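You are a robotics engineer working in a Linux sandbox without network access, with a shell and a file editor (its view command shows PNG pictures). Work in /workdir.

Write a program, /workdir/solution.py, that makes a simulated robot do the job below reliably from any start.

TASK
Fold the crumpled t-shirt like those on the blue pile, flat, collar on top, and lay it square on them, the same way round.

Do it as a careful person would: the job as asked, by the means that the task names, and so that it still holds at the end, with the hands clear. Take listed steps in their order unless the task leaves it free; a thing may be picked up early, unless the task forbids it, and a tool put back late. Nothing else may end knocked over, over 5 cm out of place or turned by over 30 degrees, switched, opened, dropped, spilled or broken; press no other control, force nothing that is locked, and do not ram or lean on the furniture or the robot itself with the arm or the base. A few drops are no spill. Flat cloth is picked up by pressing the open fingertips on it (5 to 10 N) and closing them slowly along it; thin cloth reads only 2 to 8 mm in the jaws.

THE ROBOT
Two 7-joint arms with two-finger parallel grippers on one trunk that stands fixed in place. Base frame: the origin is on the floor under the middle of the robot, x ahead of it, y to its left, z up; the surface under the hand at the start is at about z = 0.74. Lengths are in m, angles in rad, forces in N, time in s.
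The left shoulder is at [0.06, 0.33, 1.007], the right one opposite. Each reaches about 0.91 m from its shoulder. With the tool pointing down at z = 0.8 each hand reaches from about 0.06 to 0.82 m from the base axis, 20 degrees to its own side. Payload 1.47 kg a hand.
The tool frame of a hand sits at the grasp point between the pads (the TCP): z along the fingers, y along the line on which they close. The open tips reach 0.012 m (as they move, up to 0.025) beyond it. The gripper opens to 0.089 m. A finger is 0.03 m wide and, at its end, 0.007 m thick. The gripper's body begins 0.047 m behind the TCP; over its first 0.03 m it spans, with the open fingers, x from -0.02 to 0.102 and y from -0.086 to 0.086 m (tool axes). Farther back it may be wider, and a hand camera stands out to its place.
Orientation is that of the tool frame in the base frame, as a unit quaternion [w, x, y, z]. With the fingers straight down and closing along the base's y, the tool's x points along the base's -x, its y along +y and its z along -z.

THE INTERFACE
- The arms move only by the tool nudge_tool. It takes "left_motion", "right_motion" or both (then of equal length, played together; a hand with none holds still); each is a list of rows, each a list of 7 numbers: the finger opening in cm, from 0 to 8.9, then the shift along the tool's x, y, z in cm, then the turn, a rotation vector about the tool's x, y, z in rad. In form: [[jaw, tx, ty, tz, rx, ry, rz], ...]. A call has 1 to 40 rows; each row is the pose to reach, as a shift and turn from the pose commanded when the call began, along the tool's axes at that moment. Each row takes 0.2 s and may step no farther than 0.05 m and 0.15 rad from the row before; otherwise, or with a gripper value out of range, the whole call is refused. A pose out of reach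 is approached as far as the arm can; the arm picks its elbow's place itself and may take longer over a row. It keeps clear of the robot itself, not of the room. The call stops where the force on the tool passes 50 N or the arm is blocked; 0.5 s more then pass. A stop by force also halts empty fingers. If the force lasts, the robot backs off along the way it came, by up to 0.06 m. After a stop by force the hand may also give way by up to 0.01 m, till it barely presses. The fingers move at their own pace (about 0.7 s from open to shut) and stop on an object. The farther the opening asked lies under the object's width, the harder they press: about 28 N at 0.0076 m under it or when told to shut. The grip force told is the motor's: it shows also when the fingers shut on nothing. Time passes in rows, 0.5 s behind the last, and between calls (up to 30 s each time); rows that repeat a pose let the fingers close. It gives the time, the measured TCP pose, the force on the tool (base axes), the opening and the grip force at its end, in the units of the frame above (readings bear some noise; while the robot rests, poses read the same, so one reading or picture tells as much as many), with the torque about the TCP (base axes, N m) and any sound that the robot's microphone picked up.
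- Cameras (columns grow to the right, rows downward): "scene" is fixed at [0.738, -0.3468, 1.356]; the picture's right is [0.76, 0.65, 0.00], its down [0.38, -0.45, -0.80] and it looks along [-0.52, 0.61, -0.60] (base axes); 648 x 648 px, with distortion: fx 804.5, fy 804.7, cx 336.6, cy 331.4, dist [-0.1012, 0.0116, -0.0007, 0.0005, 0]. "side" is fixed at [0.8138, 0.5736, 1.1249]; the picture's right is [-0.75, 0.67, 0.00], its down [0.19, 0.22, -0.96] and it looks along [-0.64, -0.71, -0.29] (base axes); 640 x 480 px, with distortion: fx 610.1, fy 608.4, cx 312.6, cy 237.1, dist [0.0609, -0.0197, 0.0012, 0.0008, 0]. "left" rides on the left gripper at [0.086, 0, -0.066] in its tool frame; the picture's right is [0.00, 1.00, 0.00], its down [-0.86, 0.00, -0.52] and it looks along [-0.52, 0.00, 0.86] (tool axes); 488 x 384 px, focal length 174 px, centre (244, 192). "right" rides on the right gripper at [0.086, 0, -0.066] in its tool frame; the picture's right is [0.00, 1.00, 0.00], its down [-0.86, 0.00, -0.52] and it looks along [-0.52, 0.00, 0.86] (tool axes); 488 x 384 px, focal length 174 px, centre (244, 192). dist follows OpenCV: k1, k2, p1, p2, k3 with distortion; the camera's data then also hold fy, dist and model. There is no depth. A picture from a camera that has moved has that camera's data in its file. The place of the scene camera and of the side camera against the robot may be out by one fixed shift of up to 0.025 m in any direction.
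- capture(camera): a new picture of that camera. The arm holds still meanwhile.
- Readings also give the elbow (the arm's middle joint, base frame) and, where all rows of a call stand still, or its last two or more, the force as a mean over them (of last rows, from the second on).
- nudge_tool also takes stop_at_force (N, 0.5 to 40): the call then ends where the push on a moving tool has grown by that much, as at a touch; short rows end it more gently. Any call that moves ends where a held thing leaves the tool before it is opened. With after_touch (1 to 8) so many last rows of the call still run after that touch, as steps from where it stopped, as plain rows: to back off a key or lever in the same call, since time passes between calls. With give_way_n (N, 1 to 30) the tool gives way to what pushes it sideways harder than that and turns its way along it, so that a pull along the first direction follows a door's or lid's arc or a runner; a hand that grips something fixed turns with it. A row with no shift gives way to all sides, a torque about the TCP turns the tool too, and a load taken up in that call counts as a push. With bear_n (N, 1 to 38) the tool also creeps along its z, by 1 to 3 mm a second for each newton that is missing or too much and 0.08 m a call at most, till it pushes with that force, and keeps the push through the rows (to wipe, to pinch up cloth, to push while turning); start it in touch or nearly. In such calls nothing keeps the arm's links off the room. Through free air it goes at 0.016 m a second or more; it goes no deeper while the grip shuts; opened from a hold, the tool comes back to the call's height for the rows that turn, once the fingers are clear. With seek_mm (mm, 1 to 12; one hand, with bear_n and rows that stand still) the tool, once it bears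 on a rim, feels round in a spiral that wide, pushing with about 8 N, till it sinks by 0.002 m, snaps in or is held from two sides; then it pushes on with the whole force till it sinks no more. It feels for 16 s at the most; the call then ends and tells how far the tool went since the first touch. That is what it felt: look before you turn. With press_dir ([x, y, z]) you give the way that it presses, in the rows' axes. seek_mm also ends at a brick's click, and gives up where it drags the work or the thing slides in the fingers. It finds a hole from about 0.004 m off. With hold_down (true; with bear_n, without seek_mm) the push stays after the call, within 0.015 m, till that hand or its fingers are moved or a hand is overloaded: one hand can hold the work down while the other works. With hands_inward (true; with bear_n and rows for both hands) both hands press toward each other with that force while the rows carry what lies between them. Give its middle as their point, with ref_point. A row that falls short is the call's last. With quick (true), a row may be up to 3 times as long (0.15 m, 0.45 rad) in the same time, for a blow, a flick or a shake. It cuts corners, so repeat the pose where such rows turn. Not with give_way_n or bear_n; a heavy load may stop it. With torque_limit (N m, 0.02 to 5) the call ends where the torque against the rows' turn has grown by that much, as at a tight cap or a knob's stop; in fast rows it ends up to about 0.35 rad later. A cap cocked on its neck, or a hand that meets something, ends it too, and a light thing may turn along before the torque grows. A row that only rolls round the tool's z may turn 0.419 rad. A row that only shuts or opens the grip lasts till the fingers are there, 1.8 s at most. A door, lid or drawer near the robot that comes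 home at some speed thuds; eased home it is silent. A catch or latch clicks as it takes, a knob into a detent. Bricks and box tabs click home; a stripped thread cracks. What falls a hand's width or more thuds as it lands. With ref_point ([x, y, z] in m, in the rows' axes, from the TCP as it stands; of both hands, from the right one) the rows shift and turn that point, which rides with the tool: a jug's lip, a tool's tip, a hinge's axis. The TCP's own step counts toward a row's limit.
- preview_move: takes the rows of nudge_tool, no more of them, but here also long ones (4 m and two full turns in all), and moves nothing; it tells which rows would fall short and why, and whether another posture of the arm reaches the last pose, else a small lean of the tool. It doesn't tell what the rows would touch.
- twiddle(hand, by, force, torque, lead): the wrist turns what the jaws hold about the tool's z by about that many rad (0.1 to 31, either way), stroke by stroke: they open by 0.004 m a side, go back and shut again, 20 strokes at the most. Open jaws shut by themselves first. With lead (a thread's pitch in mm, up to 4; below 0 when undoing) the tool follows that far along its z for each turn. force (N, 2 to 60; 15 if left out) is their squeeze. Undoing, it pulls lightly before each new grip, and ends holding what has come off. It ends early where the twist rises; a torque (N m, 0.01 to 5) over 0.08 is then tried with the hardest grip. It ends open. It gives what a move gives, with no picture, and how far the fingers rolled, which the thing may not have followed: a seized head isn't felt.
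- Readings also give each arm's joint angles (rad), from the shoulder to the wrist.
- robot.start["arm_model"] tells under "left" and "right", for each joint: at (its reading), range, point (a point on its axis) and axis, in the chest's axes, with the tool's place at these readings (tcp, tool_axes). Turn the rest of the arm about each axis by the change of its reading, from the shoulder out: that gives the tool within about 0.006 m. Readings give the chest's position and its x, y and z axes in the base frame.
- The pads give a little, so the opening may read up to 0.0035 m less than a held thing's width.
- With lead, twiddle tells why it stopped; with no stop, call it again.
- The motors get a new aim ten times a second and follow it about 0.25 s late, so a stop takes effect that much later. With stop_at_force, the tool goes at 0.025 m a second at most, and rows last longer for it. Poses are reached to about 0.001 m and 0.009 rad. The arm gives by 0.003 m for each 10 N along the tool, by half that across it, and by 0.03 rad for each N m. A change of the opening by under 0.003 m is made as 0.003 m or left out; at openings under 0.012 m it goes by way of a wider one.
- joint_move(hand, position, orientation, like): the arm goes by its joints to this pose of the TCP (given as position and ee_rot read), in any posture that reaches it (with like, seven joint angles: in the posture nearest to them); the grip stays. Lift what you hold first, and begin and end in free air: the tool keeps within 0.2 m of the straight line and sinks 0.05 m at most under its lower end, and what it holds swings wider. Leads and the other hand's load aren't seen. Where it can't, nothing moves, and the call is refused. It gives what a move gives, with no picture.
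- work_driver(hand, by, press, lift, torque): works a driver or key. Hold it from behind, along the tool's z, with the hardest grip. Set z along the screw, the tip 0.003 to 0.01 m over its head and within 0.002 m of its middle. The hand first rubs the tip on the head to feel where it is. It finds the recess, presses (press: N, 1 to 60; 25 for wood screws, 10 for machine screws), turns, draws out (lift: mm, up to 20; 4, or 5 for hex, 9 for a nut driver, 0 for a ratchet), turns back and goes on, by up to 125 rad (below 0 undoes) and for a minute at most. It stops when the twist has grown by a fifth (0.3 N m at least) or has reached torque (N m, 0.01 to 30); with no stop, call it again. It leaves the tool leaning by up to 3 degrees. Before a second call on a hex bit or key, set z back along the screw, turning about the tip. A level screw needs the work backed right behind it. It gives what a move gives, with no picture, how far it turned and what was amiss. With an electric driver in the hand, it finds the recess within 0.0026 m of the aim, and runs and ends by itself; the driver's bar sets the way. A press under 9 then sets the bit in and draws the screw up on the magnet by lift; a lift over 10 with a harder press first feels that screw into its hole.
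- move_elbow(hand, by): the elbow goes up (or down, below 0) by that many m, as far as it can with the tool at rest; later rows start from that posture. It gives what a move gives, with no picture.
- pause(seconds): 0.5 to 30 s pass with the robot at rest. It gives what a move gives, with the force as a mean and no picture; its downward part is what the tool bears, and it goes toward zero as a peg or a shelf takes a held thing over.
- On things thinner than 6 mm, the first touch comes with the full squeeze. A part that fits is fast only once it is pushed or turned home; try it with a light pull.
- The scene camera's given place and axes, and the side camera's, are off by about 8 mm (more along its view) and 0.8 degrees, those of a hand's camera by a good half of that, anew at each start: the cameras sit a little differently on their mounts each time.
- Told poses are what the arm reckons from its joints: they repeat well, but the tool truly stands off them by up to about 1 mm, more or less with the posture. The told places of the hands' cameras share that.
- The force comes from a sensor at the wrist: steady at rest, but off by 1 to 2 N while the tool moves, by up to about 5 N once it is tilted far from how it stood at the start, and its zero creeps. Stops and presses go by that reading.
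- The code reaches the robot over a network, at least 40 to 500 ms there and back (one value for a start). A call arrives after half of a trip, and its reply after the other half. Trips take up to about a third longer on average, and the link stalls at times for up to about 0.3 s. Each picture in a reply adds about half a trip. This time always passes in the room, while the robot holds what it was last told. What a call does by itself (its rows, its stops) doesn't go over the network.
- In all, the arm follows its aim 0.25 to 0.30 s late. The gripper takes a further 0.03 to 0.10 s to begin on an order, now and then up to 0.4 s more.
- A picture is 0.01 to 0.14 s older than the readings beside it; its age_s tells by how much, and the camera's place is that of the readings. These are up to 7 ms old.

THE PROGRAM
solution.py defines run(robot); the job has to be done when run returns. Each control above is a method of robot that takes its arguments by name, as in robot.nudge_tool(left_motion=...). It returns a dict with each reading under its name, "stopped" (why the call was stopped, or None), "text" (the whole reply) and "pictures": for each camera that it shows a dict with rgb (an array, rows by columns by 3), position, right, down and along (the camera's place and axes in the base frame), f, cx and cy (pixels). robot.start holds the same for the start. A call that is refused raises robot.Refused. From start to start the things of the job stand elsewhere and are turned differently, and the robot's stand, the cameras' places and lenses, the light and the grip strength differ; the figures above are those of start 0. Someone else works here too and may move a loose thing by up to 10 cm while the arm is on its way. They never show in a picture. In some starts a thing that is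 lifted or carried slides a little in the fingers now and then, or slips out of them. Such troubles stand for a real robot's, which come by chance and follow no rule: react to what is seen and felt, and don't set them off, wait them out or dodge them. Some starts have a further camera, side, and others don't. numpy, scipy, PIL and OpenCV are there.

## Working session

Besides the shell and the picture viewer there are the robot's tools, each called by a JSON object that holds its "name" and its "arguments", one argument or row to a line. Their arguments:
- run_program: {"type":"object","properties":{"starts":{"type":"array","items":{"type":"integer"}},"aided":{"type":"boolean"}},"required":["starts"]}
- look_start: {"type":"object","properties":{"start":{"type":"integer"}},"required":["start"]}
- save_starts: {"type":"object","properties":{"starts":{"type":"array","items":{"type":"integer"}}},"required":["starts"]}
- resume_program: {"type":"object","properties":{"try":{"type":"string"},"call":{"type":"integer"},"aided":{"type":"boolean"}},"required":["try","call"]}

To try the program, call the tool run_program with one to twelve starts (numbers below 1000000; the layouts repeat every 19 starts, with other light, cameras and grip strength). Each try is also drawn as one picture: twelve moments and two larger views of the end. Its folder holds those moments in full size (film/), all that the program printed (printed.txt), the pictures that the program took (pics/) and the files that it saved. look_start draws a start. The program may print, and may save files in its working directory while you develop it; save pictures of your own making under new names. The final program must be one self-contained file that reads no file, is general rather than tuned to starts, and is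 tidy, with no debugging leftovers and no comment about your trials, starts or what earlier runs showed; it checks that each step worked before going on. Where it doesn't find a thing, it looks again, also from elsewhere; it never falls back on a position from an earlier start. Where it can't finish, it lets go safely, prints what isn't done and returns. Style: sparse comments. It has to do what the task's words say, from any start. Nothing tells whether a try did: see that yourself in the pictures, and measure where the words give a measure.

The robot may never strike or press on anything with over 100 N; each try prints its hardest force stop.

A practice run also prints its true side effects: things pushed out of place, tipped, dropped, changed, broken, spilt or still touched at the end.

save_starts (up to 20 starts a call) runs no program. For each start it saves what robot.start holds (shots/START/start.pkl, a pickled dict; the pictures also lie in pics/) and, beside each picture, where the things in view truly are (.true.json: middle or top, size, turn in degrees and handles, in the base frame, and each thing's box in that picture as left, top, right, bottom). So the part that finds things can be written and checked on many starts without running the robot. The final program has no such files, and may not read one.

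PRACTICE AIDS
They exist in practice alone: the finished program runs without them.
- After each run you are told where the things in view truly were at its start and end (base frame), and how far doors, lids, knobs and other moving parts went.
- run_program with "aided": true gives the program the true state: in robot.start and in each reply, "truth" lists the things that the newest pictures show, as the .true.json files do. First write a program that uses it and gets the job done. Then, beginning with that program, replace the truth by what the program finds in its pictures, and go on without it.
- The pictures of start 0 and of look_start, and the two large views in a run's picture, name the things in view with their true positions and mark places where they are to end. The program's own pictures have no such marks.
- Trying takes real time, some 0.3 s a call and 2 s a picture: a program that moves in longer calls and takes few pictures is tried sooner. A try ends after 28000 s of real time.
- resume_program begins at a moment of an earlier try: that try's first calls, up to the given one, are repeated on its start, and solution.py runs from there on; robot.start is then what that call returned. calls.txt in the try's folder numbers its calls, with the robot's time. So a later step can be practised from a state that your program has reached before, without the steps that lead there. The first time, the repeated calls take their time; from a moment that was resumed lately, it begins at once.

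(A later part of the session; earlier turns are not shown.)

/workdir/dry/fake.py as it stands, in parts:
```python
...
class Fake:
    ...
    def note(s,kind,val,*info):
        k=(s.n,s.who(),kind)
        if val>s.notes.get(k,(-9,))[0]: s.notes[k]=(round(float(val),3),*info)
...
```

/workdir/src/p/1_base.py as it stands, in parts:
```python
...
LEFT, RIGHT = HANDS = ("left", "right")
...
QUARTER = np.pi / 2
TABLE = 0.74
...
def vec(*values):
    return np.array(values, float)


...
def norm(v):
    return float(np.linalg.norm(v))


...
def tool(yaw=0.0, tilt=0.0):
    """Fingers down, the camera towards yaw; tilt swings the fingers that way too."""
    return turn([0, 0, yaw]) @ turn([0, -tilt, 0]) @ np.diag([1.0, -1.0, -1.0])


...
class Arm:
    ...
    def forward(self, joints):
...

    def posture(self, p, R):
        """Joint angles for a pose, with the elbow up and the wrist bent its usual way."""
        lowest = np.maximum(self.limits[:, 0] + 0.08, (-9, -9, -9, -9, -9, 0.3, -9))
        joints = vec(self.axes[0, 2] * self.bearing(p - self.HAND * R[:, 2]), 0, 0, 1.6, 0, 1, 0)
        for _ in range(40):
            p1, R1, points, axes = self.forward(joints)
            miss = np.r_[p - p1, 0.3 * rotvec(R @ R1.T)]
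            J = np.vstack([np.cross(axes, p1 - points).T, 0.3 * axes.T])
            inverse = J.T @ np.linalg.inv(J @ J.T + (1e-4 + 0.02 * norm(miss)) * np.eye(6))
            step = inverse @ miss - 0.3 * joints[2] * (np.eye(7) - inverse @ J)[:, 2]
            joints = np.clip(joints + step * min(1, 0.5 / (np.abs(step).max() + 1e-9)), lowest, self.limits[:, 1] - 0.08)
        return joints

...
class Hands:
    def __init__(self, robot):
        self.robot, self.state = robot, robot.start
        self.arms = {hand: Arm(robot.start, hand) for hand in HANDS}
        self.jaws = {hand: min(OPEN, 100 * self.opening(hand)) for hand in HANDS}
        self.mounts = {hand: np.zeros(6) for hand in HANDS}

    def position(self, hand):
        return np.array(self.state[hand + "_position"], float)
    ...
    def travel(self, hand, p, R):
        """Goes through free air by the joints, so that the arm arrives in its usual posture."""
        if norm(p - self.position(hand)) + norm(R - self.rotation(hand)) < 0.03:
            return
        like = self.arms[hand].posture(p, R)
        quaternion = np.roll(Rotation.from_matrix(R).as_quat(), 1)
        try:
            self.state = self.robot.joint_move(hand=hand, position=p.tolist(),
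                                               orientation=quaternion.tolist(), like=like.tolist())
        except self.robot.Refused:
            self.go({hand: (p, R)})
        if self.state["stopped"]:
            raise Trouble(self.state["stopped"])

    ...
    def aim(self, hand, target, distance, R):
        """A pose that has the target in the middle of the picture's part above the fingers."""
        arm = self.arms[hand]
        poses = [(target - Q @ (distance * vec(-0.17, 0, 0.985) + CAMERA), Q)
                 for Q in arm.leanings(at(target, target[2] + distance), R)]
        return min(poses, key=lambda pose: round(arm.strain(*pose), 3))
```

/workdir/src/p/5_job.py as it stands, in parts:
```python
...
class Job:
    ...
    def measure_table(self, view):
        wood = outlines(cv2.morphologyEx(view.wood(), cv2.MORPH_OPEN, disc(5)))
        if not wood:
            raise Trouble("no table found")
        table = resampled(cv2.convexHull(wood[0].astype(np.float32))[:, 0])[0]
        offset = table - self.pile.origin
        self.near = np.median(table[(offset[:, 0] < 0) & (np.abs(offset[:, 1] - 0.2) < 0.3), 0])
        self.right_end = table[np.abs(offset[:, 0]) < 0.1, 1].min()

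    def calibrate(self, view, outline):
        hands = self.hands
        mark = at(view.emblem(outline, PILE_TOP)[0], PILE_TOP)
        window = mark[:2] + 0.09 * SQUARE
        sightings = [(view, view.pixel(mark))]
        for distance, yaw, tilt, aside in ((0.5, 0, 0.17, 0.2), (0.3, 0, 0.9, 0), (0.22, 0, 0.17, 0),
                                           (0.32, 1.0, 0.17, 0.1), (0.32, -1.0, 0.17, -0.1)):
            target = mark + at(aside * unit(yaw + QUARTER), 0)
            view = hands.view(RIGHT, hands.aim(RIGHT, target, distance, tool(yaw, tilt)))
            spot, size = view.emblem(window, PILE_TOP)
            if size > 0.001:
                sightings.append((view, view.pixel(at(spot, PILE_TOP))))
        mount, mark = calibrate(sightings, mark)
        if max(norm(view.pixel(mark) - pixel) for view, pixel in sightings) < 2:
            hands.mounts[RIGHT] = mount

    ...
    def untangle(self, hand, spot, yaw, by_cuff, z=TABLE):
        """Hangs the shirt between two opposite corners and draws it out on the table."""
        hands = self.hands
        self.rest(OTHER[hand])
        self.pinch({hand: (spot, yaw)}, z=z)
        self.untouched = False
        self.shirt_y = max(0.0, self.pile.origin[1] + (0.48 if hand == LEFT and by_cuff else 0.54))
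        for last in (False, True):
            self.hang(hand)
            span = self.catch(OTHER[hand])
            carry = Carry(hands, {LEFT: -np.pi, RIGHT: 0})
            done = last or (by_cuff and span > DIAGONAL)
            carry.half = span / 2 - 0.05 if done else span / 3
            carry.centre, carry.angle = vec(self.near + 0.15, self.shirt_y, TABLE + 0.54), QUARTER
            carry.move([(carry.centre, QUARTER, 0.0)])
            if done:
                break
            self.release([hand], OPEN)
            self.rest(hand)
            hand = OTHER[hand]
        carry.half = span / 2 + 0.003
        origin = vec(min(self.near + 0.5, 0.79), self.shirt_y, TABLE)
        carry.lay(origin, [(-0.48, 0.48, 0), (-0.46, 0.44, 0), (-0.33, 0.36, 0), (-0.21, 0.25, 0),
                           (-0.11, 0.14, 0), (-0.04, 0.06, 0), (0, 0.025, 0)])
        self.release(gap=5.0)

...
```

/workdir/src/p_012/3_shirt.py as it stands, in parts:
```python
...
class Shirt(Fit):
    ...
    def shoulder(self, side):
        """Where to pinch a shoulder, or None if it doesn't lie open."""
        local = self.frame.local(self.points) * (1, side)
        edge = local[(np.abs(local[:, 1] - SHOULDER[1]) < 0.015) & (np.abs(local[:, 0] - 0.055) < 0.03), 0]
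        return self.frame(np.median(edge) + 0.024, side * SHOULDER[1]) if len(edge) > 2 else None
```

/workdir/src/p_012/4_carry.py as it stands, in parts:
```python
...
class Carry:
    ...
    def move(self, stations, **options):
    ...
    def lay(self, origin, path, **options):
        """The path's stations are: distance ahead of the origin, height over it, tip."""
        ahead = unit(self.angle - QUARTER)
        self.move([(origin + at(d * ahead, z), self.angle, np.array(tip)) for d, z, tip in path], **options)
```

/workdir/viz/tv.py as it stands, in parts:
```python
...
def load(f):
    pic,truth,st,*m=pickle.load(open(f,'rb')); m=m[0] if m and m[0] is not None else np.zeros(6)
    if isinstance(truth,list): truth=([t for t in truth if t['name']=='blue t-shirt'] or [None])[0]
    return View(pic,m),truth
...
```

```bash
cd /workdir; cat src/p/dev.py src/p/e6.py; cat dry/fake.py; cat viz/tv.py
```

```text
# ---------------------------------------------------------------- dev harness
import os, time, pickle, sys, traceback
LOGF = open('log.txt', 'a')
def log(*a):
    print(*[np.round(x, 3).tolist() if isinstance(x, (np.ndarray, float, np.floating)) else x for x in a], file=LOGF, flush=True)
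class Spy:
    def __init__(s, robot):
        s.r = robot; s.start = dict(robot.start); s.Refused = robot.Refused; s.n = 0; s.t0 = time.time(); s.truth = robot.start.get('truth'); s.tag = ''
        if 'arm_model' not in s.start: s.start['arm_model'] = pickle.load(open('/workdir/shots/0/start.pkl', 'rb'))['arm_model']
        s.st = s.start
    def __getattr__(s, name):
        def call(**k):
            f = sys._getframe(1); names = []
            while f and len(names) < 9:
                if f.f_code.co_name not in ('play', 'follow', 'go', 'view', 'call', 'move', 'run', 'grip', 'wait', 'travel', 'attempt', 'work') and f.f_code.co_filename == call.__code__.co_filename: names.append(f.f_code.co_name)
                f = f.f_back
            who = '<'.join(names[:3])
            try: r = getattr(s.r, name)(**k)
            except s.Refused as e: log('REFUSED', name, who, str(e)[:200]); raise
            s.n += 1
            if name == 'capture':
                s.truth = r.get('truth'); cam = k['camera']
                pickle.dump((r['pictures'][cam], s.truth, {a: b for a, b in s.st.items() if a not in ('pictures', 'text', 'arm_model')}, getattr(s, 'mounts', {}).get(cam)), open(f'cap_{s.n:03d}_{cam}_{s.tag or names[0]}.pkl', 'wb'))
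                log(f'#{s.n} capture {cam} {who}')
                for t in s.truth or []:
                    if t['name'] == 'blue t-shirt': log('     truth', t['own_corners'], t['neck'], t['lies_open'], t['top_z'], t.get('size'), t.get('yaw'))
                    elif 'folded' in t['name'] and t['centre'][2] > 0.76: log('     pile', t['centre'], t['yaw'])
                return r
            if name == 'preview_move': log('   preview', r['text'][:200]); return r
            opts = {a: b for a, b in k.items() if 'motion' not in a and a not in ('position', 'orientation', 'like')}
            rows = len(k.get('left_motion') or k.get('right_motion') or [])
            log(f"#{s.n} t={r['time']} real={time.time()-s.t0:.0f} {name[:5]}{rows} {who} {opts}", 'STOP ' + r['stopped'][:110] if r['stopped'] else '')
            for h in HANDS:
                m = k.get(h + '_motion')
                if m or k.get('hand') == h:
                    R0 = Rotation.from_quat(np.roll(s.st[h + '_ee_rot'], -1)).as_matrix()
                    goal = np.array(s.st[h + '_position']) + R0 @ np.array(m[-1][1:4]) / 100 if m else np.array(k.get('position', r[h + '_position']))
                    e = norm(goal - r[h + '_position'])
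                    log('    ', h, np.array(r[h + '_position']), f'ERR={e:.3f}' if e > 0.012 and not r['stopped'] and 'bear_n' not in k else '', 'F', r[h + '_contact_force'], 'jaw', r[h + '_opening'], np.round(r[h + '_joint angles'], 1).tolist())
            s.st = r
            return r
        return call
def start_number(robot):
    d = os.getcwd()
    return int(d.split('start')[-1].split('_')[0]) if 'start' in d else robot.sid
def run(robot):
    sid = start_number(robot); k = (sid // 19) % 12
    spy = Spy(robot); job = Job(spy); spy.mounts = job.hands.mounts; hands = job.hands
    job.SHIFT = (0, -0.03)[k % 2]
    job.STACK = ((4.0, 6), (5.0, 6))[k // 2 % 2]
    job.WAIST = (0.015, 0.025)[k // 4 % 2]
    log('variant', k, job.SHIFT, job.STACK, job.WAIST)
    tighten = Carry.tighten
    def spying(c, most):
        h = c.half; tighten(c, most); log('taut', h, c.half); tag = spy.tag; spy.tag = 'air'; job.hands.view(RIGHT); spy.tag = tag
    Carry.tighten = spying
    try:
        job.survey(); log('SURVEY', job.near, job.right_end, job.size, job.home.origin, job.home.angle, job.hands.mounts[RIGHT] * 1000)
        for n in range(4):
            try:
                job.make_room()
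                spy.tag = 'open'; view, outline = job.find_shirt(); spy.tag = ''
                spots = not job.untouched and job.shoulders(view, outline)
                if not spots:
                    cuff = not job.untouched and job.open_cuff(view, outline)
                    if cuff: job.untangle(*cuff, 0.0, True)
                    else: job.untangle(*job.loose_end(outline), job.untouched)
                    continue
                spot = job.spread(*spots)
                spy.tag = 'flat'; spot = job.halve(spot)
                spy.tag = 'half'; job.stack(spot); log('SKEW', job.skew)
                break
            except Trouble:
                log('TROUBLE', traceback.format_exc()[-300:]); spy.tag = ''
                job.put_down()
        else: return
        job.rest(LEFT)
        spy.tag = 'end'; job.view_pile()
        spy.tag = 'side'
        for yaw in (0.0, 1.2): hands.view(RIGHT, hands.aim(RIGHT, at(job.pile.origin, PILE_TOP), 0.36, tool(yaw, 0.9)))
        job.slide_pile(job.home.origin[1])
        spy.tag = 'back'; job.view_pile()
    except Exception:
        log('FAIL', traceback.format_exc()[-400:])
# kinematic fake robot with a toy renderer
import pickle, numpy as np, sys, json, cv2, os
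from scipy.spatial.transform import Rotation as Rot
sys.path.insert(0,'/workdir'); import solution as S
PILES=[(.554,-.374),(.454,-.274),(.404,-.524),(.554,-.374),(.554,-.574),(.554,-.274),(.504,-.624),(.454,-.474),(.454,-.724),(.454,-.774),(.5,-.52),(.454,-.674),(.454,-.674),(.404,-.524),(.504,-.674),(.454,-.474),(.404,-.674),(.404,-.024),(.504,-.424)]
class Refused(Exception): pass
def ik(arm,p,R,q,n=25):
    q=np.array(q,float)
    for _ in range(n):
        p1,R1,pts,ax=arm.forward(q); miss=np.r_[p-p1,0.3*S.rotvec(R@R1.T)]
        if S.norm(miss)<5e-4 : break
        J=np.vstack([np.cross(ax,p1-pts).T,0.3*ax.T])
        for _2 in range(3):
            inv=J.T@np.linalg.inv(J@J.T+(1e-4+0.02*S.norm(miss))*np.eye(6))
            st=inv@miss-0.0*q[2]*(np.eye(7)-inv@J)[:,2]*(_<n-8)
            hit=((q+st<arm.limits[:,0]+.03)|(q+st>arm.limits[:,1]-.03))&(np.abs(J).sum(0)>0)
            if not hit.any(): break
            J[:,hit]=0
        q=np.clip(q+st*min(1,.4/(np.abs(st).max()+1e-9)),arm.limits[:,0]+.03,arm.limits[:,1]-.03)
    p1,R1,*_=arm.forward(q)
    return q,S.norm(np.r_[p-p1,0.3*S.rotvec(R@R1.T)])
def segd(A,B):
    a=np.vstack([np.linspace(A[i],A[i+1],6) for i in range(len(A)-1)]); b=np.vstack([np.linspace(B[i],B[i+1],6) for i in range(len(B)-1)])
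    return np.linalg.norm(a[:,None]-b,axis=2).min()
class Fake:
    Refused=Refused
    def __init__(s,i):
        s.sid=i
        s.start=pickle.load(open(f'/workdir/shots/{i%19}/start.pkl','rb'))
        T=sum([json.load(open(f'/workdir/shots/{i%19}/pics/000_{c}.true.json'))['things'] for c in ('right','left','scene')],[])
        c=PILES[i%19]; s.pile=S.Frame(c,0.017); s.home=np.array(c[:2])
        t=[t for t in T if t['name']=='blue t-shirt']; s.heap=np.array(t[0]['centre'][:2] if t else s.home+(0,.45))
        s.flat=[(s.heap+np.array([(0.11*np.cos(a),0.15*np.sin(a)) for a in np.arange(0,6.28,.2)]),0.745,'b')]
        s.hang=None; s.lays=0
        s.st=dict(s.start); s.arm={h:S.Arm(s.start,h) for h in S.HANDS}; s.n=0; s.notes={}
    def who(s):
        f=sys._getframe(1); n=[]
        while f:
            if f.f_code.co_filename.endswith('solution.py') and f.f_code.co_name not in ('play','follow','go','call','move','travel','grip'): n.append(f'{f.f_code.co_name}:{f.f_lineno}')
            f=f.f_back
        return '<'.join(n[:2])
    def note(s,kind,val,*info):
        k=(s.n,s.who(),kind)
        if val>s.notes.get(k,(-9,))[0]: s.notes[k]=(round(float(val),3),*info)
    def setp(s,h,p,R):
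        q0=np.array(s.st[h+'_joint angles']); q,e=ik(s.arm[h],p,R,q0)
        if e>0.008:
            s.note('short '+h,e,p.round(2).tolist(),q.round(1).tolist())
            q2=s.arm[h].posture(p,R); q2,e2=ik(s.arm[h],p,R,q2)
            if e2<e-0.005: q=q2
        x,y,z,w=Rot.from_matrix(R).as_quat(); s.st[h+'_position']=p.tolist(); s.st[h+'_ee_rot']=[w,x,y,z]; s.st[h+'_joint angles']=q.tolist()
    def clear(s):
        C={}
        for h in S.HANDS:
            p,R,pts,ax=s.arm[h].forward(np.array(s.st[h+'_joint angles'])); C[h]=[pts[1],pts[3],pts[4],pts[6],p-0.06*R[:,2]]
            low=min(pts[3][2],pts[4][2],pts[6][2],(p+R@S.CAMERA)[2]+.03)
            wall=min(pts[2][1],pts[3][1],pts[4][1],pts[6][1],(p+R@S.CAMERA)[1]+.03,(p+R@(0,.05,-.06))[1]+.02,(p+R@(0,-.05,-.06))[1]+.02)-(s.home[1]-.41)
            if wall<0.06: s.note('wall',0.06-wall,round(wall,3))
            if abs(s.st[h+'_joint angles'][2])>1.2: s.note('drift '+h,abs(s.st[h+'_joint angles'][2]))
            if low<0.82: s.note('low '+h,0.82-low)
        d=segd(C['left'],C['right'])
        if d<0.17: s.note('arms',0.17-d,round(d,3))
    def nudge_tool(s,left_motion=None,right_motion=None,quick=False,**k):
        s.st=dict(s.st); s.n+=1
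        M={h:m for h,m in (('left',left_motion),('right',right_motion)) if m}; n=len(next(iter(M.values()))); assert 1<=n<=40
        B={h:(np.array(s.st[h+'_position']),Rot.from_quat(np.roll(s.st[h+'_ee_rot'],-1)).as_matrix()) for h in M}; L=dict(B); f=3 if quick else 1
        for i in range(n):
            for h,m in M.items():
                r=m[i]; p0,R0=B[h]; lp,lR=L[h]
                p=p0+R0@np.array(r[1:4])/100; R=R0@Rot.from_rotvec(r[4:]).as_matrix()
                assert 0<=r[0]<=8.9
                assert np.linalg.norm(p-lp)<=0.05*f and Rot.from_matrix(lR.T@R).magnitude()<=0.15*f,(np.linalg.norm(p-lp),Rot.from_matrix(lR.T@R).magnitude())
                s.setp(h,p,R); L[h]=p,R; s.st[h+'_opening']=max(0.004,r[0]/100)
            s.clear()
        s.st['time']=round(s.st['time']+0.2*n+0.8,1); s.st['stopped']=None
        return s.st
    def joint_move(s,hand,position,orientation,like):
        s.st=dict(s.st); s.n+=1; s.st[hand+'_joint angles']=like; w,x,y,z=orientation
        s.setp(hand,np.array(position),Rot.from_quat([x,y,z,w]).as_matrix()); s.clear(); s.st['time']+=3; s.st['stopped']=None; return s.st
    def capture(s,camera):
        s.n+=1; h=camera; p=np.array(s.st[h+'_position']); R=Rot.from_quat(np.roll(s.st[h+'_ee_rot'],-1)).as_matrix()
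        a=np.array([-.52,0,.86]); a/=S.norm(a); d=np.array([-a[2],0,a[0]]); A=R@np.array([(0,1,0),d,a]).T; eye=p+R@S.CAMERA
        r,c=np.indices((384,488)); rays=np.dstack([(c-244)/174,(r-192)/174,np.ones(r.shape)])@A.T
        im=np.full((384,488,3),120,'u1'); col={'w':(190,140,90),'b':(40,70,160),'y':(220,200,40)}
        x,y=s.home; sq=np.array([(1,1),(-1,1),(-1,-1),(1,-1)])
        P=[(np.array([(x-.225,y-.41),(x+.47,y-.41),(x+.47,y+1.18),(x-.225,y+1.18)]),.74,'w')]+s.flat
        o=np.array([(.165,.139),(-.179,.139),(-.179,-.139),(.165,-.139),(.179,-.07),(.165,-.03),(.165,.03),(.179,.07)])
        P+=[(s.pile.world(o),.77,'b'),(s.pile.world(sq*.032+(-.05,0)),.779,'y')]+getattr(s,'top',[])
        for poly,z,k in P:
            t=(z-eye[2])/np.minimum(rays[...,2],-1e-4); q=eye[:2]+rays[...,:2]*t[...,None]
            ij=np.clip((q-S.CORNER)/S.CELL,-9,9999).astype('f4')
            m=cv2.remap(S.filled(poly),ij[...,::-1].copy(),None,cv2.INTER_NEAREST); im[m>0]=col[k]
        if s.hang:
            top=np.array(s.st[s.hang+'_position']); tip=top+(0.03,0.02,-0.76)
            for u in np.linspace(0,1,300):
                v=(tip+u*(top-tip)-eye)@A
                if v[2]>0.05: cv2.circle(im,tuple(np.clip(np.array([244,192])+174*v[:2]/v[2],-999,999).astype(int).tolist()),int(174*min(.08,.003+u*.4)/v[2]),col['b'],-1)
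        st=dict(s.st); st['pictures']={h:dict(rgb=im,position=eye.tolist(),right=A[:,0].tolist(),down=A[:,1].tolist(),along=A[:,2].tolist(),f=174.,cx=244.,cy=192.)}; st['truth']=None
        return st
    def pause(s,seconds): s.n+=1; s.st=dict(s.st); s.st['time']+=seconds; return s.st
def after(name,fn):
    o=getattr(S.Job,name)
    def w(job,*a,**k): r=o(job,*a,**k); fn(job,r,*a); return r
    setattr(S.Job,name,w)
sq=np.array([(1,1),(-1,1),(-1,-1),(1,-1)])
def face(c,poly): fr=S.Frame(c+(.197,0),np.pi); F.flat=[(fr.world(poly),.744,'b'),(fr.world(S.EMBLEM+(.022,.05)*sq),.745,'y')]
def hang(job,r,hand): F.hang=hand; F.flat=[]
def laid(job,r,*a):
    F.hang=None; g=[job.hands.position(h)[:2] for h in S.HANDS]; c=(g[0]+g[1])/2
    v=S.vec(.678,-.235)-S.vec(.18,.364); fr=S.Frame((0,0),S.heading(g[0]-g[1])-S.heading(v)); fr.origin=c-fr.world(S.vec(.43,.064))
    P=S.SHIRT.copy(); k=S.unit(S.heading(v)+S.QUARTER); dd=(P-S.vec(.43,.064))@k
    fr.origin=c-(fr.world(S.vec(.43,.064))-fr.origin); 
    if fr.world(S.vec(0,0))[0]>c[0]:
        fr=S.Frame((0,0),S.heading(g[0]-g[1])-S.heading(v*(1,-1))); fr.origin=c-fr.world(S.vec(.43,-.064))
    m=-1 if a[0]=='left' and a[3] and F.lays else 1; F.lays+=1
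    fr=S.Frame((0,0),0.68*m); fr.origin=c-fr.world(S.vec(.43,-.064*m))+(0.03,0)
    F.flat=[(fr.world(P),.744,'b')]
    if a[0]=='left' and F.lays==1: fr=S.Frame((0,0),-0.68); fr.origin=c-fr.world(S.vec(.43,.064))+(.03,0); F.flat=[(fr.world(P),.744,'b'),(fr.world(S.EMBLEM+(.022,.05)*sq),.745,'y')]
after('hang',hang); after('untangle',laid)
after('spread',lambda job,r,*a: face(r,np.clip(S.SHIRT,(-9,-.28),(9,.28))))
after('halve',lambda job,r,*a: face(r,np.clip(S.SHIRT,(-9,-.28),(0.372,.28))))
def pushed(job,r,y): F.pile=S.Frame((F.pile.origin[0],y),F.pile.angle)
after('slide_pile',pushed)
def stacked(job,r,*a): F.flat=[]
after('stack',stacked)
if __name__=='__main__':
    os.makedirs('/tmp/dry',exist_ok=True); os.chdir('/tmp/dry')
    for i in sys.argv[1:]:
        S.LOGF=open(f'/tmp/dry/log{i}.txt','w')
        F=Fake(int(i)); S.run(F); print('==',i,F.home.round(2),'time',round(F.st['time']),'calls',F.n)
        for k,v in F.notes.items(): print('  ',*k,*v)
        t=open(f'/tmp/dry/log{i}.txt').read()
        if 'TROUBLE' in t: print(t[t.index('TROUBLE'):][:330])
        if 'FAIL' in t: print(t[t.index('FAIL'):])
# top-view mosaics with the solution's own View class: tv.py RUN TAG cx cy|auto half_x half_y scale cols z out
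import sys,glob,pickle,os; sys.path.insert(0,'/workdir/src/p')
import numpy as np, cv2
from PIL import Image
exec(open('/workdir/src/p/1_base.py').read()+open('/workdir/src/p/2_vision.py').read())
def load(f):
    pic,truth,st,*m=pickle.load(open(f,'rb')); m=m[0] if m and m[0] is not None else np.zeros(6)
    if isinstance(truth,list): truth=([t for t in truth if t['name']=='blue t-shirt'] or [None])[0]
    return View(pic,m),truth
class Tile:
    def __init__(s,view,c,hx,hy,res,z):
        s.c,s.hx,s.hy,s.res=np.array(c[:2]),hx,hy,res
        X,Y=np.meshgrid(c[0]+hx-res*np.arange(int(2*hx/res)),c[1]+hy-res*np.arange(int(2*hy/res)),indexing='ij')
        px=view.pixel(np.dstack([X,Y,np.full_like(X,z)])).astype('f4')
        im=cv2.remap(view.picture['rgb'],np.clip(px,-9,999),None,cv2.INTER_CUBIC)
        s.im=np.clip(im*(200/max(np.percentile(im,92),60)),0,255).astype('u1')
    def px(s,p): return (int((s.c[1]+s.hy-p[1])/s.res),int((s.c[0]+s.hx-p[0])/s.res))
    def text(s,t,p,col=(255,0,0)): x,y=s.px(p); cv2.putText(s.im,t,(x-4,y+4),0,0.4,col,1)
    def dot(s,p,col=(0,255,0),r=2): cv2.circle(s.im,s.px(p),r,col,-1)
    def poly(s,P,col=(255,255,0)): cv2.polylines(s.im,[np.array([s.px(p) for p in P],'i4')],True,col,1)
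    def title(s,t): cv2.putText(s.im,t,(3,13),0,0.45,(255,255,255),1)
    def truth(s,t):
        if t:
            for k,c in enumerate(t['own_corners']+[t['neck']]): s.text('0123N'[k],c)
def mosaic(tiles,cols,out):
    tiles=[getattr(t,'im',t) for t in tiles]
    while len(tiles)%cols: tiles.append(tiles[0]*0)
    Image.fromarray(np.vstack([np.hstack(tiles[i:i+cols]) for i in range(0,len(tiles),cols)])).save(out)
def dirs(run): return sorted(sum([glob.glob(f'/workdir/runs/{r}_start*') for r in run.split(',')],[]),key=lambda s:(s.split('/')[-1][:3],int(s.split('start')[-1].split('_')[0])))
if __name__=='__main__':
    run,tag,cx,cy,hx,hy,res,cols,z,out=sys.argv[1:11]; T=[]
    for d in dirs(run):
        for f in sorted(glob.glob(d+f'/cap_*_{tag}.pkl'))[-int(os.environ.get('N',1)):]:
            v,t=load(f); c=t['centre'] if cx=='auto' and t else (0.55,0) if cx=='auto' else (float(cx),float(cy))
            k=Tile(v,c,float(hx),float(hy),float(res),float(z)); k.truth(t); k.title(d.split('start')[-1]+' #'+f.split('cap_')[-1][:3]); T.append(k)
    mosaic(T,int(cols),out)
```

```bash
cd /tmp; time python3 /workdir/dry/fake.py 17 2 16 9 2>&1 | cut -c1-200
```

```text
== 17 [ 0.4  -0.02] time 246 calls 129
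   6 view:220<calibrate:585 wall 0.022 0.038
   8 view:220<calibrate:585 wall 0.034 0.026
   10 view:220<calibrate:585 wall 0.102 -0.042
   12 view:220<calibrate:585 wall 0.045 0.015
   23 view:220<look_closely:638 arms 0.037 0.133
   40 untangle:813<run:1007 short left 0.02 [0.33, 0.63, 1.3] [-0.8, 0.5, -0.0, 0.1, 0.0, 2.5, -2.4]
   41 lay:523<untangle:821 wall 0.037 0.023
   62 untangle:813<run:1006 drift left 1.921
   63 lay:523<untangle:821 drift left 2.327
   63 lay:523<untangle:821 wall 0.037 0.023
   70 pinch:660<take:675 arms 0.005 0.165
   71 pinch:661<take:675 arms 0.003 0.167
   74 spread:843<run:1009 arms 0.011 0.159
   115 release:685<stack:910 arms 0.017 0.153
   119 view:220<run:1020 wall 0.133 -0.073
   121 view:220<run:1020 wall 0.08 -0.02
== 2 [ 0.4  -0.52] time 199 calls 103
   37 lay:523<untangle:821 drift right 2.277
   38 release:680<untangle:823 drift right 2.277
   39 release:685<untangle:823 drift right 2.236
   40 rest:611<find_shirt:626 drift right 2.149
   89 release:685<stack:910 arms 0.017 0.153
== 16 [ 0.4  -0.67] time 200 calls 103
   37 lay:523<untangle:821 drift right 2.337
   38 release:680<untangle:823 drift right 2.337
   39 release:685<untangle:823 drift right 2.299
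   40 rest:611<find_shirt:626 drift right 2.217
   89 release:685<stack:910 arms 0.023 0.147
== 9 [ 0.45 -0.77] time 203 calls 105
   85 stack:902<run:1011 arms 0.029 0.141
   86 tighten:516<spying:995 arms 0.034 0.136
   89 lay:523<stack:908 arms 0.035 0.135
   90 release:680<stack:910 arms 0.002 0.168
   91 release:685<stack:910 arms 0.019 0.151
real	0m19.943s
user	0m22.649s
sys	0m1.912s
```

```bash
cd /workdir; grep -n -A2 "STOP" runs/012_start891/log.txt | cut -c1-220; grep -n "calibrate" -A1 runs/012_start891/log.txt | cut -c1-200 | head -30; ls shots/17/pics; grep -n -A2 "STOP" runs/012_start871/log.txt | cut -c1-220
```

```text
4:#2 t=7.1 real=5 joint0 survey {'hand': 'right'} STOP stopped (right hand): the arm was blocked; the commanded pose is now the measured one
5-     right [0.348, -0.222, 1.29]  F [-0.3, 0.6, 0.2] jaw 0.089 [0.4, -0.6, 0.0, 1.7, -0.1, 1.7, -0.5]
6:#3 t=8.0 real=6 nudge3 survey {'quick': True} STOP stopped in row 2 (right hand): the arm was blocked (forearm on something outside); the commanded pose is now t
7-     right [0.345, -0.227, 1.291]  F [0.0, 0.3, 0.1] jaw 0.089 [0.4, -0.6, 0.0, 1.7, -0.1, 1.7, -0.5]
8-FAIL ns)
000_left.json
000_left.png
000_left.true.json
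000_right.json
000_right.png
000_right.true.json
000_scene.json
000_scene.png
000_scene.true.json
000_side.json
000_side.png
000_side.true.json
159:#72 t=158.6 real=1235 nudge2 tighten<spying<spread {'stop_at_force': 1.5} STOP stopped in row 2 (right hand): the force on the tool changed by as much as was asked; the commanded pose now l
160-     left [0.334, 0.203, 1.408]  F [-0.2, -2.4, -0.2] jaw 0.002 [0.0, -0.3, 0.2, 1.1, 0.2, 2.0, -1.2]
161-     right [0.333, -0.204, 1.406]  F [0.1, 1.7, -0.6] jaw 0.005 [0.3, -0.3, 0.0, 1.1, 0.0, 2.0, 2.0]
--
191:#83 t=190.8 real=1402 nudge3 tighten<spying<halve {'stop_at_force': 1.5} STOP stopped in row 3 (left hand): the force on the tool changed by as much as was asked; the commanded pose now li
192-     left [0.673, 0.534, 1.16]  F [0.2, -1.8, -0.2] jaw 0.002 [-0.3, 0.4, 0.0, 1.1, -0.0, 1.3, -1.9]
193-     right [0.67, 0.085, 1.156]  F [0.3, 0.4, -0.8] jaw 0.003 [0.9, 0.5, -0.4, 1.2, 0.3, 0.8, -1.1]
--
241:#102 t=242.4 real=1589 nudge2 tighten<spying<stack {'stop_at_force': 1.5} STOP stopped in row 2 (left hand): the force on the tool changed by as much as was asked; the commanded pose now li
242-     left [0.217, -0.175, 1.326]  F [1.8, -0.1, 0.1] jaw 0.002 [-0.8, -0.5, 1.3, 1.1, 0.9, 1.7, 0.9]
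243-     right [0.472, -0.189, 1.326]  F [-1.8, -0.5, -1.0] jaw 0.004 [1.0, -0.0, -0.9, 1.1, 0.4, 1.9, 0.2]
--
272:#114 t=270.7 real=1727 nudge18 slide_pile {} STOP stopped in row 16 (right hand): the force on the tool passed its limit at 50 N (the readings are from after th
273-     right [0.367, -0.397, 0.76]  F [-0.1, 0.0, 0.0] jaw 0.088 [0.1, -0.0, -0.3, 2.8, 0.0, 0.4, -1.8]
274-FAIL ^^^^^^^^^^^^^^^^^^^^^^^^^^^^^^^^^^^^^^^^^^^^^^^^
```

View /workdir/shots/17/pics/000_scene.png

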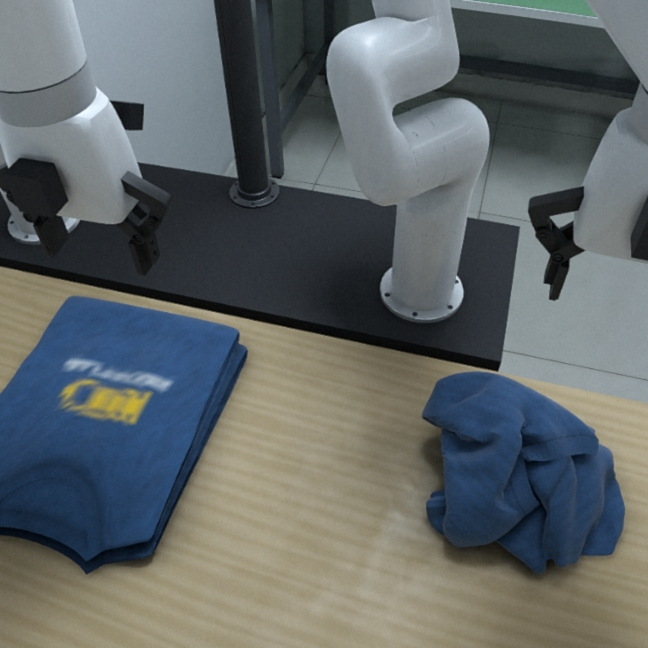

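```bash
cd /workdir; tail -5 runs/012_start871/calls.txt | cut -c1-600; sed -n 262,275p runs/012_start871/log.txt | cut -c1-260; ls runs/012_start871 | head -50
```

```text
110 260.1 s nudge_tool
111 260.4 s capture
112 264.6 s nudge_tool
113 266.9 s nudge_tool
114 270.7 s nudge_tool
     pile [0.402, -0.123, 0.769] -89.0
#110 t=260.1 real=1664 nudge1 view_pile<find_pile {'quick': True} 
     right [0.359, -0.074, 1.159]  F [-0.2, 0.1, 0.0] jaw 0.03 [0.5, -0.1, 0.2, 1.6, -0.1, 1.8, 2.3]
#111 capture right view_pile<find_pile
     truth [[0.423, -0.126, 0.782], [0.411, -0.15, 0.798], [0.483, -0.122, 0.796], [0.397, -0.11, 0.78]] [0.578, -0.094, 0.781] 0.32 0.837
     pile [0.402, -0.123, 0.769] -89.0
#112 t=264.6 real=1668 nudge11 slide_pile {'quick': True} 
     right [0.368, 0.041, 0.851]  F [-0.1, 0.2, -0.2] jaw 0.088 [0.8, 0.2, 0.1, 2.2, -0.0, 0.8, -0.7]
#113 t=266.9 real=1679 nudge6 slide_pile {} 
     right [0.369, 0.008, 0.76]  F [0.7, 2.3, 0.8] jaw 0.089 [0.7, 0.3, 0.1, 2.3, -0.1, 0.5, -0.7]
#114 t=270.7 real=1727 nudge18 slide_pile {} STOP stopped in row 16 (right hand): the force on the tool passed its limit at 50 N (the readings are from after th
     right [0.367, -0.397, 0.76]  F [-0.1, 0.0, 0.0] jaw 0.088 [0.1, -0.0, -0.3, 2.8, 0.0, 0.4, -1.8]
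FAIL ^^^^^^^^^^^^^^^^^^^^^^^^^^^^^^^^^^^^^^^^^^^^^^^^
  File "solution.py", line 196, in follow
calls.txt
cap_004_right_survey.pkl
cap_006_right_calibrate.pkl
cap_008_right_calibrate.pkl
cap_010_right_calibrate.pkl
cap_012_right_calibrate.pkl
cap_014_right_calibrate.pkl
cap_016_right_view_pile.pkl
cap_018_right_open.pkl
cap_020_right_first_hold.pkl
cap_028_left_lowest_point.pkl
cap_030_left_lowest_point.pkl
cap_042_right_lowest_point.pkl
cap_044_right_lowest_point.pkl
cap_056_left_lowest_point.pkl
cap_058_left_lowest_point.pkl
cap_067_right_open.pkl
cap_073_right_air.pkl
cap_078_right_flat.pkl
cap_084_right_air.pkl
cap_089_right_half.pkl
cap_095_right_half2.pkl
cap_097_right_half2.pkl
cap_103_right_air.pkl
cap_109_right_end.pkl
cap_111_right_end.pkl
film
film.png
log.txt
pics
printed.txt
solution.py
```

```bash
cd /workdir; python3 - <<'E'
import re
s=open('dry/fake.py').read()
s=s.replace("s.note('wall',0.06-wall,round(wall,3))","s.note('wall',0.06-wall,round(wall,3),p.round(2).tolist(),np.round(s.st[h+'_joint angles'],1).tolist())")
s=s.replace("s.note('drift '+h,abs(s.st[h+'_joint angles'][2]))","s.note('drift '+h,abs(s.st[h+'_joint angles'][2]),p.round(2).tolist(),np.round(s.st[h+'_joint angles'],1).tolist())")
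open('dry/fake.py','w').write(s)
E
cd /tmp; python3 /workdir/dry/fake.py 17 2 2>&1 | cut -c1-200; python3 - <<'E'
import pickle,numpy as np
s=pickle.load(open('/workdir/shots/0/start.pkl','rb'))
print(np.round(s['arm_model']['right']['range'],2).tolist())
E
grep -A2 "untangle" /workdir/runs/012_start871/log.txt | grep -v "capture\|truth\|pile" | grep -A2 "lay<untangle\| untangle" | cut -c1-170 | tail -22
```

```text
== 17 [ 0.4  -0.02] time 246 calls 129
   6 view:220<calibrate:585 wall 0.022 0.038 [0.15, -0.03, 0.89] [1.8, -0.2, 0.0, 2.7, -0.9, 1.2, 2.4]
   8 view:220<calibrate:585 wall 0.034 0.026 [0.28, -0.03, 0.92] [1.0, -0.3, 0.0, 2.5, -0.2, 0.8, 1.1]
   10 view:220<calibrate:585 wall 0.102 -0.042 [0.23, -0.03, 1.02] [1.1, -0.6, 0.0, 2.5, -0.0, 1.1, 0.1]
   12 view:220<calibrate:585 wall 0.045 0.015 [0.23, -0.02, 1.02] [1.2, -0.3, 0.0, 2.2, -0.1, 1.4, 2.2]
   23 view:220<look_closely:638 arms 0.037 0.133
   40 untangle:813<run:1007 short left 0.02 [0.33, 0.63, 1.3] [-0.8, 0.5, -0.0, 0.1, 0.0, 2.5, -2.4]
   41 lay:523<untangle:821 wall 0.037 0.023 [0.21, -0.06, 1.22] [0.7, -0.4, 0.2, 1.7, 0.1, 1.9, -0.6]
   62 untangle:813<run:1006 drift left 1.921 [0.35, 0.55, 1.37] [1.8, -0.4, -1.9, 0.4, -0.1, 2.4, -1.7]
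   63 lay:523<untangle:821 drift left 2.327 [0.21, 0.69, 1.22] [0.9, 0.3, -2.3, 1.5, 0.2, 1.9, -3.0]
   63 lay:523<untangle:821 wall 0.037 0.023 [0.21, -0.06, 1.22] [0.7, -0.4, 0.2, 1.7, 0.1, 1.9, -0.6]
   70 pinch:660<take:675 arms 0.005 0.165
   71 pinch:661<take:675 arms 0.003 0.167
   74 spread:843<run:1009 arms 0.011 0.159
   115 release:685<stack:910 arms 0.017 0.153
   119 view:220<run:1020 wall 0.133 -0.073 [0.17, -0.09, 0.95] [1.8, -0.7, 0.0, 2.8, -0.8, 1.4, 2.2]
   121 view:220<run:1020 wall 0.08 -0.02 [0.32, -0.32, 0.94] [-0.7, -0.6, -0.0, 2.8, 0.8, 1.4, -2.3]
== 2 [ 0.4  -0.52] time 199 calls 103
   37 lay:523<untangle:821 drift right 2.277 [0.68, -0.36, 0.79] [2.5, -0.9, -2.3, 1.5, -0.8, 1.1, -1.2]
   38 release:680<untangle:823 drift right 2.277 [0.68, -0.36, 0.79] [2.5, -0.9, -2.3, 1.5, -0.8, 1.1, -1.2]
   39 release:685<untangle:823 drift right 2.236 [0.68, -0.36, 0.82] [2.5, -0.9, -2.2, 1.5, -0.7, 1.1, -1.2]
   40 rest:611<find_shirt:626 drift right 2.149 [0.68, -0.36, 0.94] [2.5, -0.8, -2.1, 1.3, -0.6, 1.4, -1.3]
   89 release:685<stack:910 arms 0.017 0.153
[[-3.05, 3.05], [-2.02, 2.06], [-3.05, 3.05], [-0.05, 3.16], [-3.05, 3.05], [-1.66, 3.11], [-3.05, 3.05]]
#34 t=62.4 real=390 nudge15 untangle {} 
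     left [0.367, 0.231, 1.299]  F [0.5, -0.3, -0.8] jaw 0.004 [-0.0, -0.2, 0.2, 1.2, 0.1, 2.1, -1.3]
     right [0.371, -0.23, 1.301]  F [0.0, 0.1, -0.3] jaw 0.004 [0.9, -0.2, -0.4, 1.2, -0.1, 2.1, -1.2]
--
#37 t=68.8 real=455 nudge5 untangle {'quick': True} 
     right [0.401, -0.36, 1.35]  F [-0.3, -0.4, 0.1] jaw 0.089 [0.5, -0.2, -0.4, 1.1, -0.1, 2.0, 0.0]
#38 t=71.7 real=487 nudge9 hang<untangle {} 
--
#48 t=94.4 real=698 nudge15 untangle {} 
     left [0.368, 0.221, 1.3]  F [0.3, -0.7, -0.5] jaw 0.004 [0.2, -0.2, 0.1, 1.2, 0.0, 2.1, -1.3]
     right [0.369, -0.223, 1.3]  F [-0.3, 0.2, -0.7] jaw 0.004 [0.0, -0.2, 0.2, 1.2, 0.0, 2.1, -1.3]
--
#51 t=100.3 real=755 nudge5 untangle {'quick': True} 
     left [0.401, 0.36, 1.349]  F [-0.4, 0.0, 0.3] jaw 0.089 [-0.2, -0.2, 0.1, 1.1, 0.0, 2.0, -0.1]
#52 t=103.0 real=790 nudge9 hang<untangle {} 
--
#62 t=123.6 real=1024 nudge15 untangle {} 
     left [0.369, 0.288, 1.299]  F [0.2, -0.1, -0.9] jaw 0.003 [-0.0, -0.2, 0.1, 1.3, 0.0, 2.1, -1.5]
     right [0.37, -0.286, 1.3]  F [0.0, 0.0, -0.7] jaw 0.003 [0.2, -0.2, -0.0, 1.3, -0.0, 2.1, -1.4]
#63 t=129.2 real=1084 nudge19 lay<untangle {} 
     left [0.719, 0.34, 0.786]  F [-0.1, -0.2, -0.5] jaw 0.003 [-0.0, 0.9, 0.0, 1.3, -0.0, 1.0, -1.6]
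     right [0.718, -0.343, 0.784]  F [0.1, 0.1, -0.1] jaw 0.004 [0.1, 0.9, -0.2, 1.3, 0.2, 1.0, -1.7]
```

```bash
cd /workdir/src/p; python3 - <<'E'
def sub(f,a,b):
    s=open(f).read(); assert s.count(a)==1,(f,a,s.count(a)); open(f,'w').write(s.replace(a,b))
sub('1_base.py','def posture(self, p, R):','def posture(self, p, R, swivel=0.0):')
sub('1_base.py','0.3 * joints[2] * (np.eye(7)','0.3 * (joints[2] - swivel) * (np.eye(7)')
sub('1_base.py','''        like = self.arms[hand].posture(p, R)
''','''        arm = self.arms[hand]
        for swivel in (0.0, 0.4, 0.8, 1.2):
            like = arm.posture(p, R, swivel)
            if arm.forward(like)[2][3, 1] > min(self.wall + 0.1, arm.shoulder[1] - 0.01):
                break
''')
sub('1_base.py','''        self.mounts = {hand: np.zeros(6) for hand in HANDS}
''','''        self.mounts = {hand: np.zeros(6) for hand in HANDS}
        self.wall = -np.inf
''')
sub('5_job.py','self.right_end = table[','self.right_end = self.hands.wall = table[')
sub('5_job.py','''        for distance, yaw, tilt, aside in ((0.5, 0, 0.17, 0.2), (0.3, 0, 0.9, 0), (0.22, 0, 0.17, 0),''','''        slant = 0.9 if norm(mark[:2] - hands.arms[RIGHT].shoulder[:2]) > 0.435 else -0.45
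        for distance, yaw, tilt, aside in ((0.5, 0, 0.17, 0.2), (0.3, 0, slant, 0), (0.22, 0, 0.17, 0),''')
sub('5_job.py','''            carry.centre, carry.angle = vec(self.near + 0.15, self.shirt_y, TABLE + 0.54), QUARTER
            carry.move([(carry.centre, QUARTER, 0.0)])''','''            carry.centre, carry.angle = origin + (-0.33, 0, 0.54), QUARTER
            carry.move([(carry.centre, QUARTER, -0.4)])''')
sub('5_job.py','''        for last in (False, True):
''','''        origin = vec(min(self.near + 0.54, 0.79 - 0.2 * self.shirt_y), self.shirt_y, TABLE)
        for last in (False, True):
''')
sub('5_job.py','''        origin = vec(min(self.near + 0.5, 0.79), self.shirt_y, TABLE)
        carry.lay(origin, [(-0.48, 0.48, 0), (-0.46, 0.44, 0), (-0.33, 0.36, 0), (-0.21, 0.25, 0),''','''        carry.lay(origin, [(-0.48, 0.48, -0.7), (-0.46, 0.44, -0.7), (-0.33, 0.36, -0.3), (-0.21, 0.25, 0),''')
sub('e6.py','for yaw in (0.0, 1.2)','for yaw in (-0.5, -1.5)')
sub('e6.py','tool(yaw, 0.9)','tool(yaw, 0.8)')
E
cd /workdir; sh build.sh e6; cd /tmp; (python3 /workdir/dry/fake.py 17 2 16 9 0 2>&1 | cut -c1-200 > /tmp/o1 &  python3 /workdir/dry/fake.py 1 4 5 6 14 2>&1 | cut -c1-200 > /tmp/o2; wait); cat /tmp/o1 /tmp/o2
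```

```text
== 17 [ 0.4  -0.02] time 247 calls 129
   23 view:225<look_closely:644 arms 0.037 0.133
   40 untangle:820<run:1013 short left 0.022 [0.41, 0.49, 1.42] [-0.6, 0.3, -0.4, 0.3, 0.7, 2.3, -1.6]
   62 untangle:820<run:1012 drift left 2.735 [0.39, 0.63, 1.3] [2.2, -0.0, -2.7, 1.1, -0.3, 1.9, -2.2]
   62 untangle:820<run:1012 short left 0.021 [0.41, 0.49, 1.42] [2.0, -0.3, -2.1, 0.4, -0.1, 2.2, -1.5]
   63 lay:528<untangle:827 drift left 2.808 [0.25, 0.69, 1.23] [2.2, -0.3, -2.8, 1.0, -0.7, 2.3, -2.6]
   64 release:686<untangle:829 drift left 2.803 [0.71, 0.68, 0.78] [2.4, -1.0, -2.8, 1.2, -0.4, 0.7, -1.9]
   65 release:691<untangle:829 drift left 2.783 [0.7, 0.68, 0.82] [2.4, -0.9, -2.8, 1.2, -0.4, 0.8, -1.9]
   115 release:691<stack:916 arms 0.017 0.153
== 2 [ 0.4  -0.52] time 199 calls 103
   36 untangle:820<run:1013 drift right 1.917 [0.39, -0.3, 1.3] [1.7, 0.2, -1.9, 1.0, 0.2, 2.3, -1.7]
   37 lay:528<untangle:827 drift right 2.293 [0.26, -0.35, 1.24] [1.9, 0.4, -2.3, 1.5, -0.0, 2.5, -2.1]
   89 release:691<stack:916 arms 0.017 0.153
== 16 [ 0.4  -0.67] time 201 calls 103
   36 untangle:820<run:1013 drift right 1.271 [0.4, -0.31, 1.32] [1.2, 0.0, -1.3, 0.9, 0.2, 2.3, -1.5]
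   37 lay:528<untangle:827 drift right 2.314 [0.72, -0.37, 0.78] [2.6, -1.1, -2.3, 1.3, -0.8, 1.1, -1.3]
   38 release:686<untangle:829 drift right 2.314 [0.72, -0.37, 0.78] [2.6, -1.1, -2.3, 1.3, -0.8, 1.1, -1.3]
   39 release:691<untangle:829 drift right 2.285 [0.72, -0.37, 0.82] [2.6, -1.0, -2.3, 1.2, -0.7, 1.2, -1.3]
   40 rest:617<find_shirt:632 drift right 2.214 [0.72, -0.37, 0.94] [2.6, -0.9, -2.2, 1.1, -0.7, 1.4, -1.3]
   89 release:691<stack:916 arms 0.023 0.147
== 9 [ 0.45 -0.77] time 203 calls 105
   85 stack:908<run:1017 arms 0.029 0.141
   86 tighten:521<spying:1001 arms 0.034 0.136
   89 lay:528<stack:914 arms 0.035 0.135
   90 release:686<stack:916 arms 0.002 0.168
   91 release:691<stack:916 arms 0.019 0.151
== 0 [ 0.55 -0.37] time 284 calls 151
   58 untangle:820<run:1013 short left 0.017 [0.43, 0.41, 1.3] [-0.2, 0.5, -0.9, -0.0, 0.7, 2.6, -1.9]
   60 release:691<untangle:823 short left 0.015 [0.43, 0.41, 1.44] [-0.1, 0.3, -0.0, 0.0, -0.2, 2.2, -1.8]
   96 untangle:820<run:1013 short left 0.017 [0.43, 0.41, 1.3] [-0.2, 0.5, -0.9, -0.0, 0.7, 2.6, -1.9]
   98 release:691<untangle:823 short left 0.015 [0.43, 0.41, 1.44] [-0.1, 0.3, -0.0, 0.0, -0.2, 2.2, -1.8]
   134 untangle:820<run:1013 short left 0.017 [0.43, 0.41, 1.3] [-0.2, 0.5, -0.9, -0.0, 0.7, 2.6, -1.9]
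   136 release:691<untangle:823 short left 0.015 [0.43, 0.41, 1.44] [-0.1, 0.3, -0.0, 0.0, -0.2, 2.2, -1.8]
== 1 [ 0.45 -0.27] time 238 calls 124
   35 untangle:820<run:1013 short left 0.019 [0.43, 0.38, 1.42] [-0.4, 0.3, -0.3, 0.3, 0.8, 2.4, -1.3]
   57 untangle:820<run:1012 drift left 2.612 [0.42, 0.52, 1.3] [2.3, -0.0, -2.6, 1.1, -0.2, 2.0, -2.0]
   57 untangle:820<run:1012 short left 0.016 [0.43, 0.38, 1.42] [2.2, -0.3, -1.9, 0.4, -0.0, 2.3, -1.1]
   58 lay:528<untangle:827 drift left 2.747 [0.75, 0.58, 0.78] [2.6, -1.0, -2.7, 1.1, -0.4, 0.9, -1.7]
   59 release:686<untangle:829 drift left 2.747 [0.75, 0.58, 0.78] [2.6, -1.0, -2.7, 1.1, -0.4, 0.9, -1.7]
   60 release:691<untangle:829 drift left 2.727 [0.74, 0.57, 0.82] [2.5, -0.9, -2.7, 1.2, -0.4, 0.9, -1.7]
   110 release:691<stack:916 arms 0.036 0.134
== 4 [ 0.55 -0.57] time 198 calls 103
   79 pinch:666<take:681 arms 0.028 0.142
   80 pinch:667<take:681 arms 0.025 0.145
   81 pinch:668<take:681 arms 0.013 0.157
   82 pinch:669<take:681 arms 0.009 0.161
   83 stack:908<run:1017 arms 0.01 0.16
   84 tighten:521<spying:1001 arms 0.017 0.153
   87 lay:528<stack:914 arms 0.009 0.161
   89 release:691<stack:916 arms 0.013 0.157
== 5 [ 0.55 -0.27] time 290 calls 152
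   35 untangle:820<run:1013 short left 0.015 [0.44, 0.39, 1.41] [-0.5, 0.3, 0.1, 0.2, 0.6, 2.3, -1.3]
   59 untangle:820<run:1013 short left 0.015 [0.44, 0.38, 1.41] [-0.5, 0.3, 0.1, 0.2, 0.6, 2.4, -1.3]
   97 untangle:820<run:1013 short left 0.021 [0.41, 0.51, 1.3] [-0.3, 0.5, -0.2, 0.1, -0.2, 2.5, -2.1]
   135 untangle:820<run:1013 short left 0.021 [0.41, 0.51, 1.3] [-0.3, 0.5, -0.2, 0.1, -0.2, 2.5, -2.1]
== 6 [ 0.5  -0.62] time 200 calls 103
   79 pinch:666<take:681 arms 0.003 0.167
   80 pinch:667<take:681 arms 0.0 0.17
   83 stack:908<run:1017 arms 0.005 0.165
   84 tighten:521<spying:1001 arms 0.01 0.16
   87 lay:528<stack:914 arms 0.005 0.165
   89 release:691<stack:916 arms 0.02 0.15
== 14 [ 0.5  -0.67] time 200 calls 103
   79 pinch:666<take:681 arms 0.004 0.166
   80 pinch:667<take:681 arms 0.0 0.17
   83 stack:908<run:1017 arms 0.005 0.165
   84 tighten:521<spying:1001 arms 0.01 0.16
   87 lay:528<stack:914 arms 0.004 0.166
   89 release:691<stack:916 arms 0.019 0.151
```

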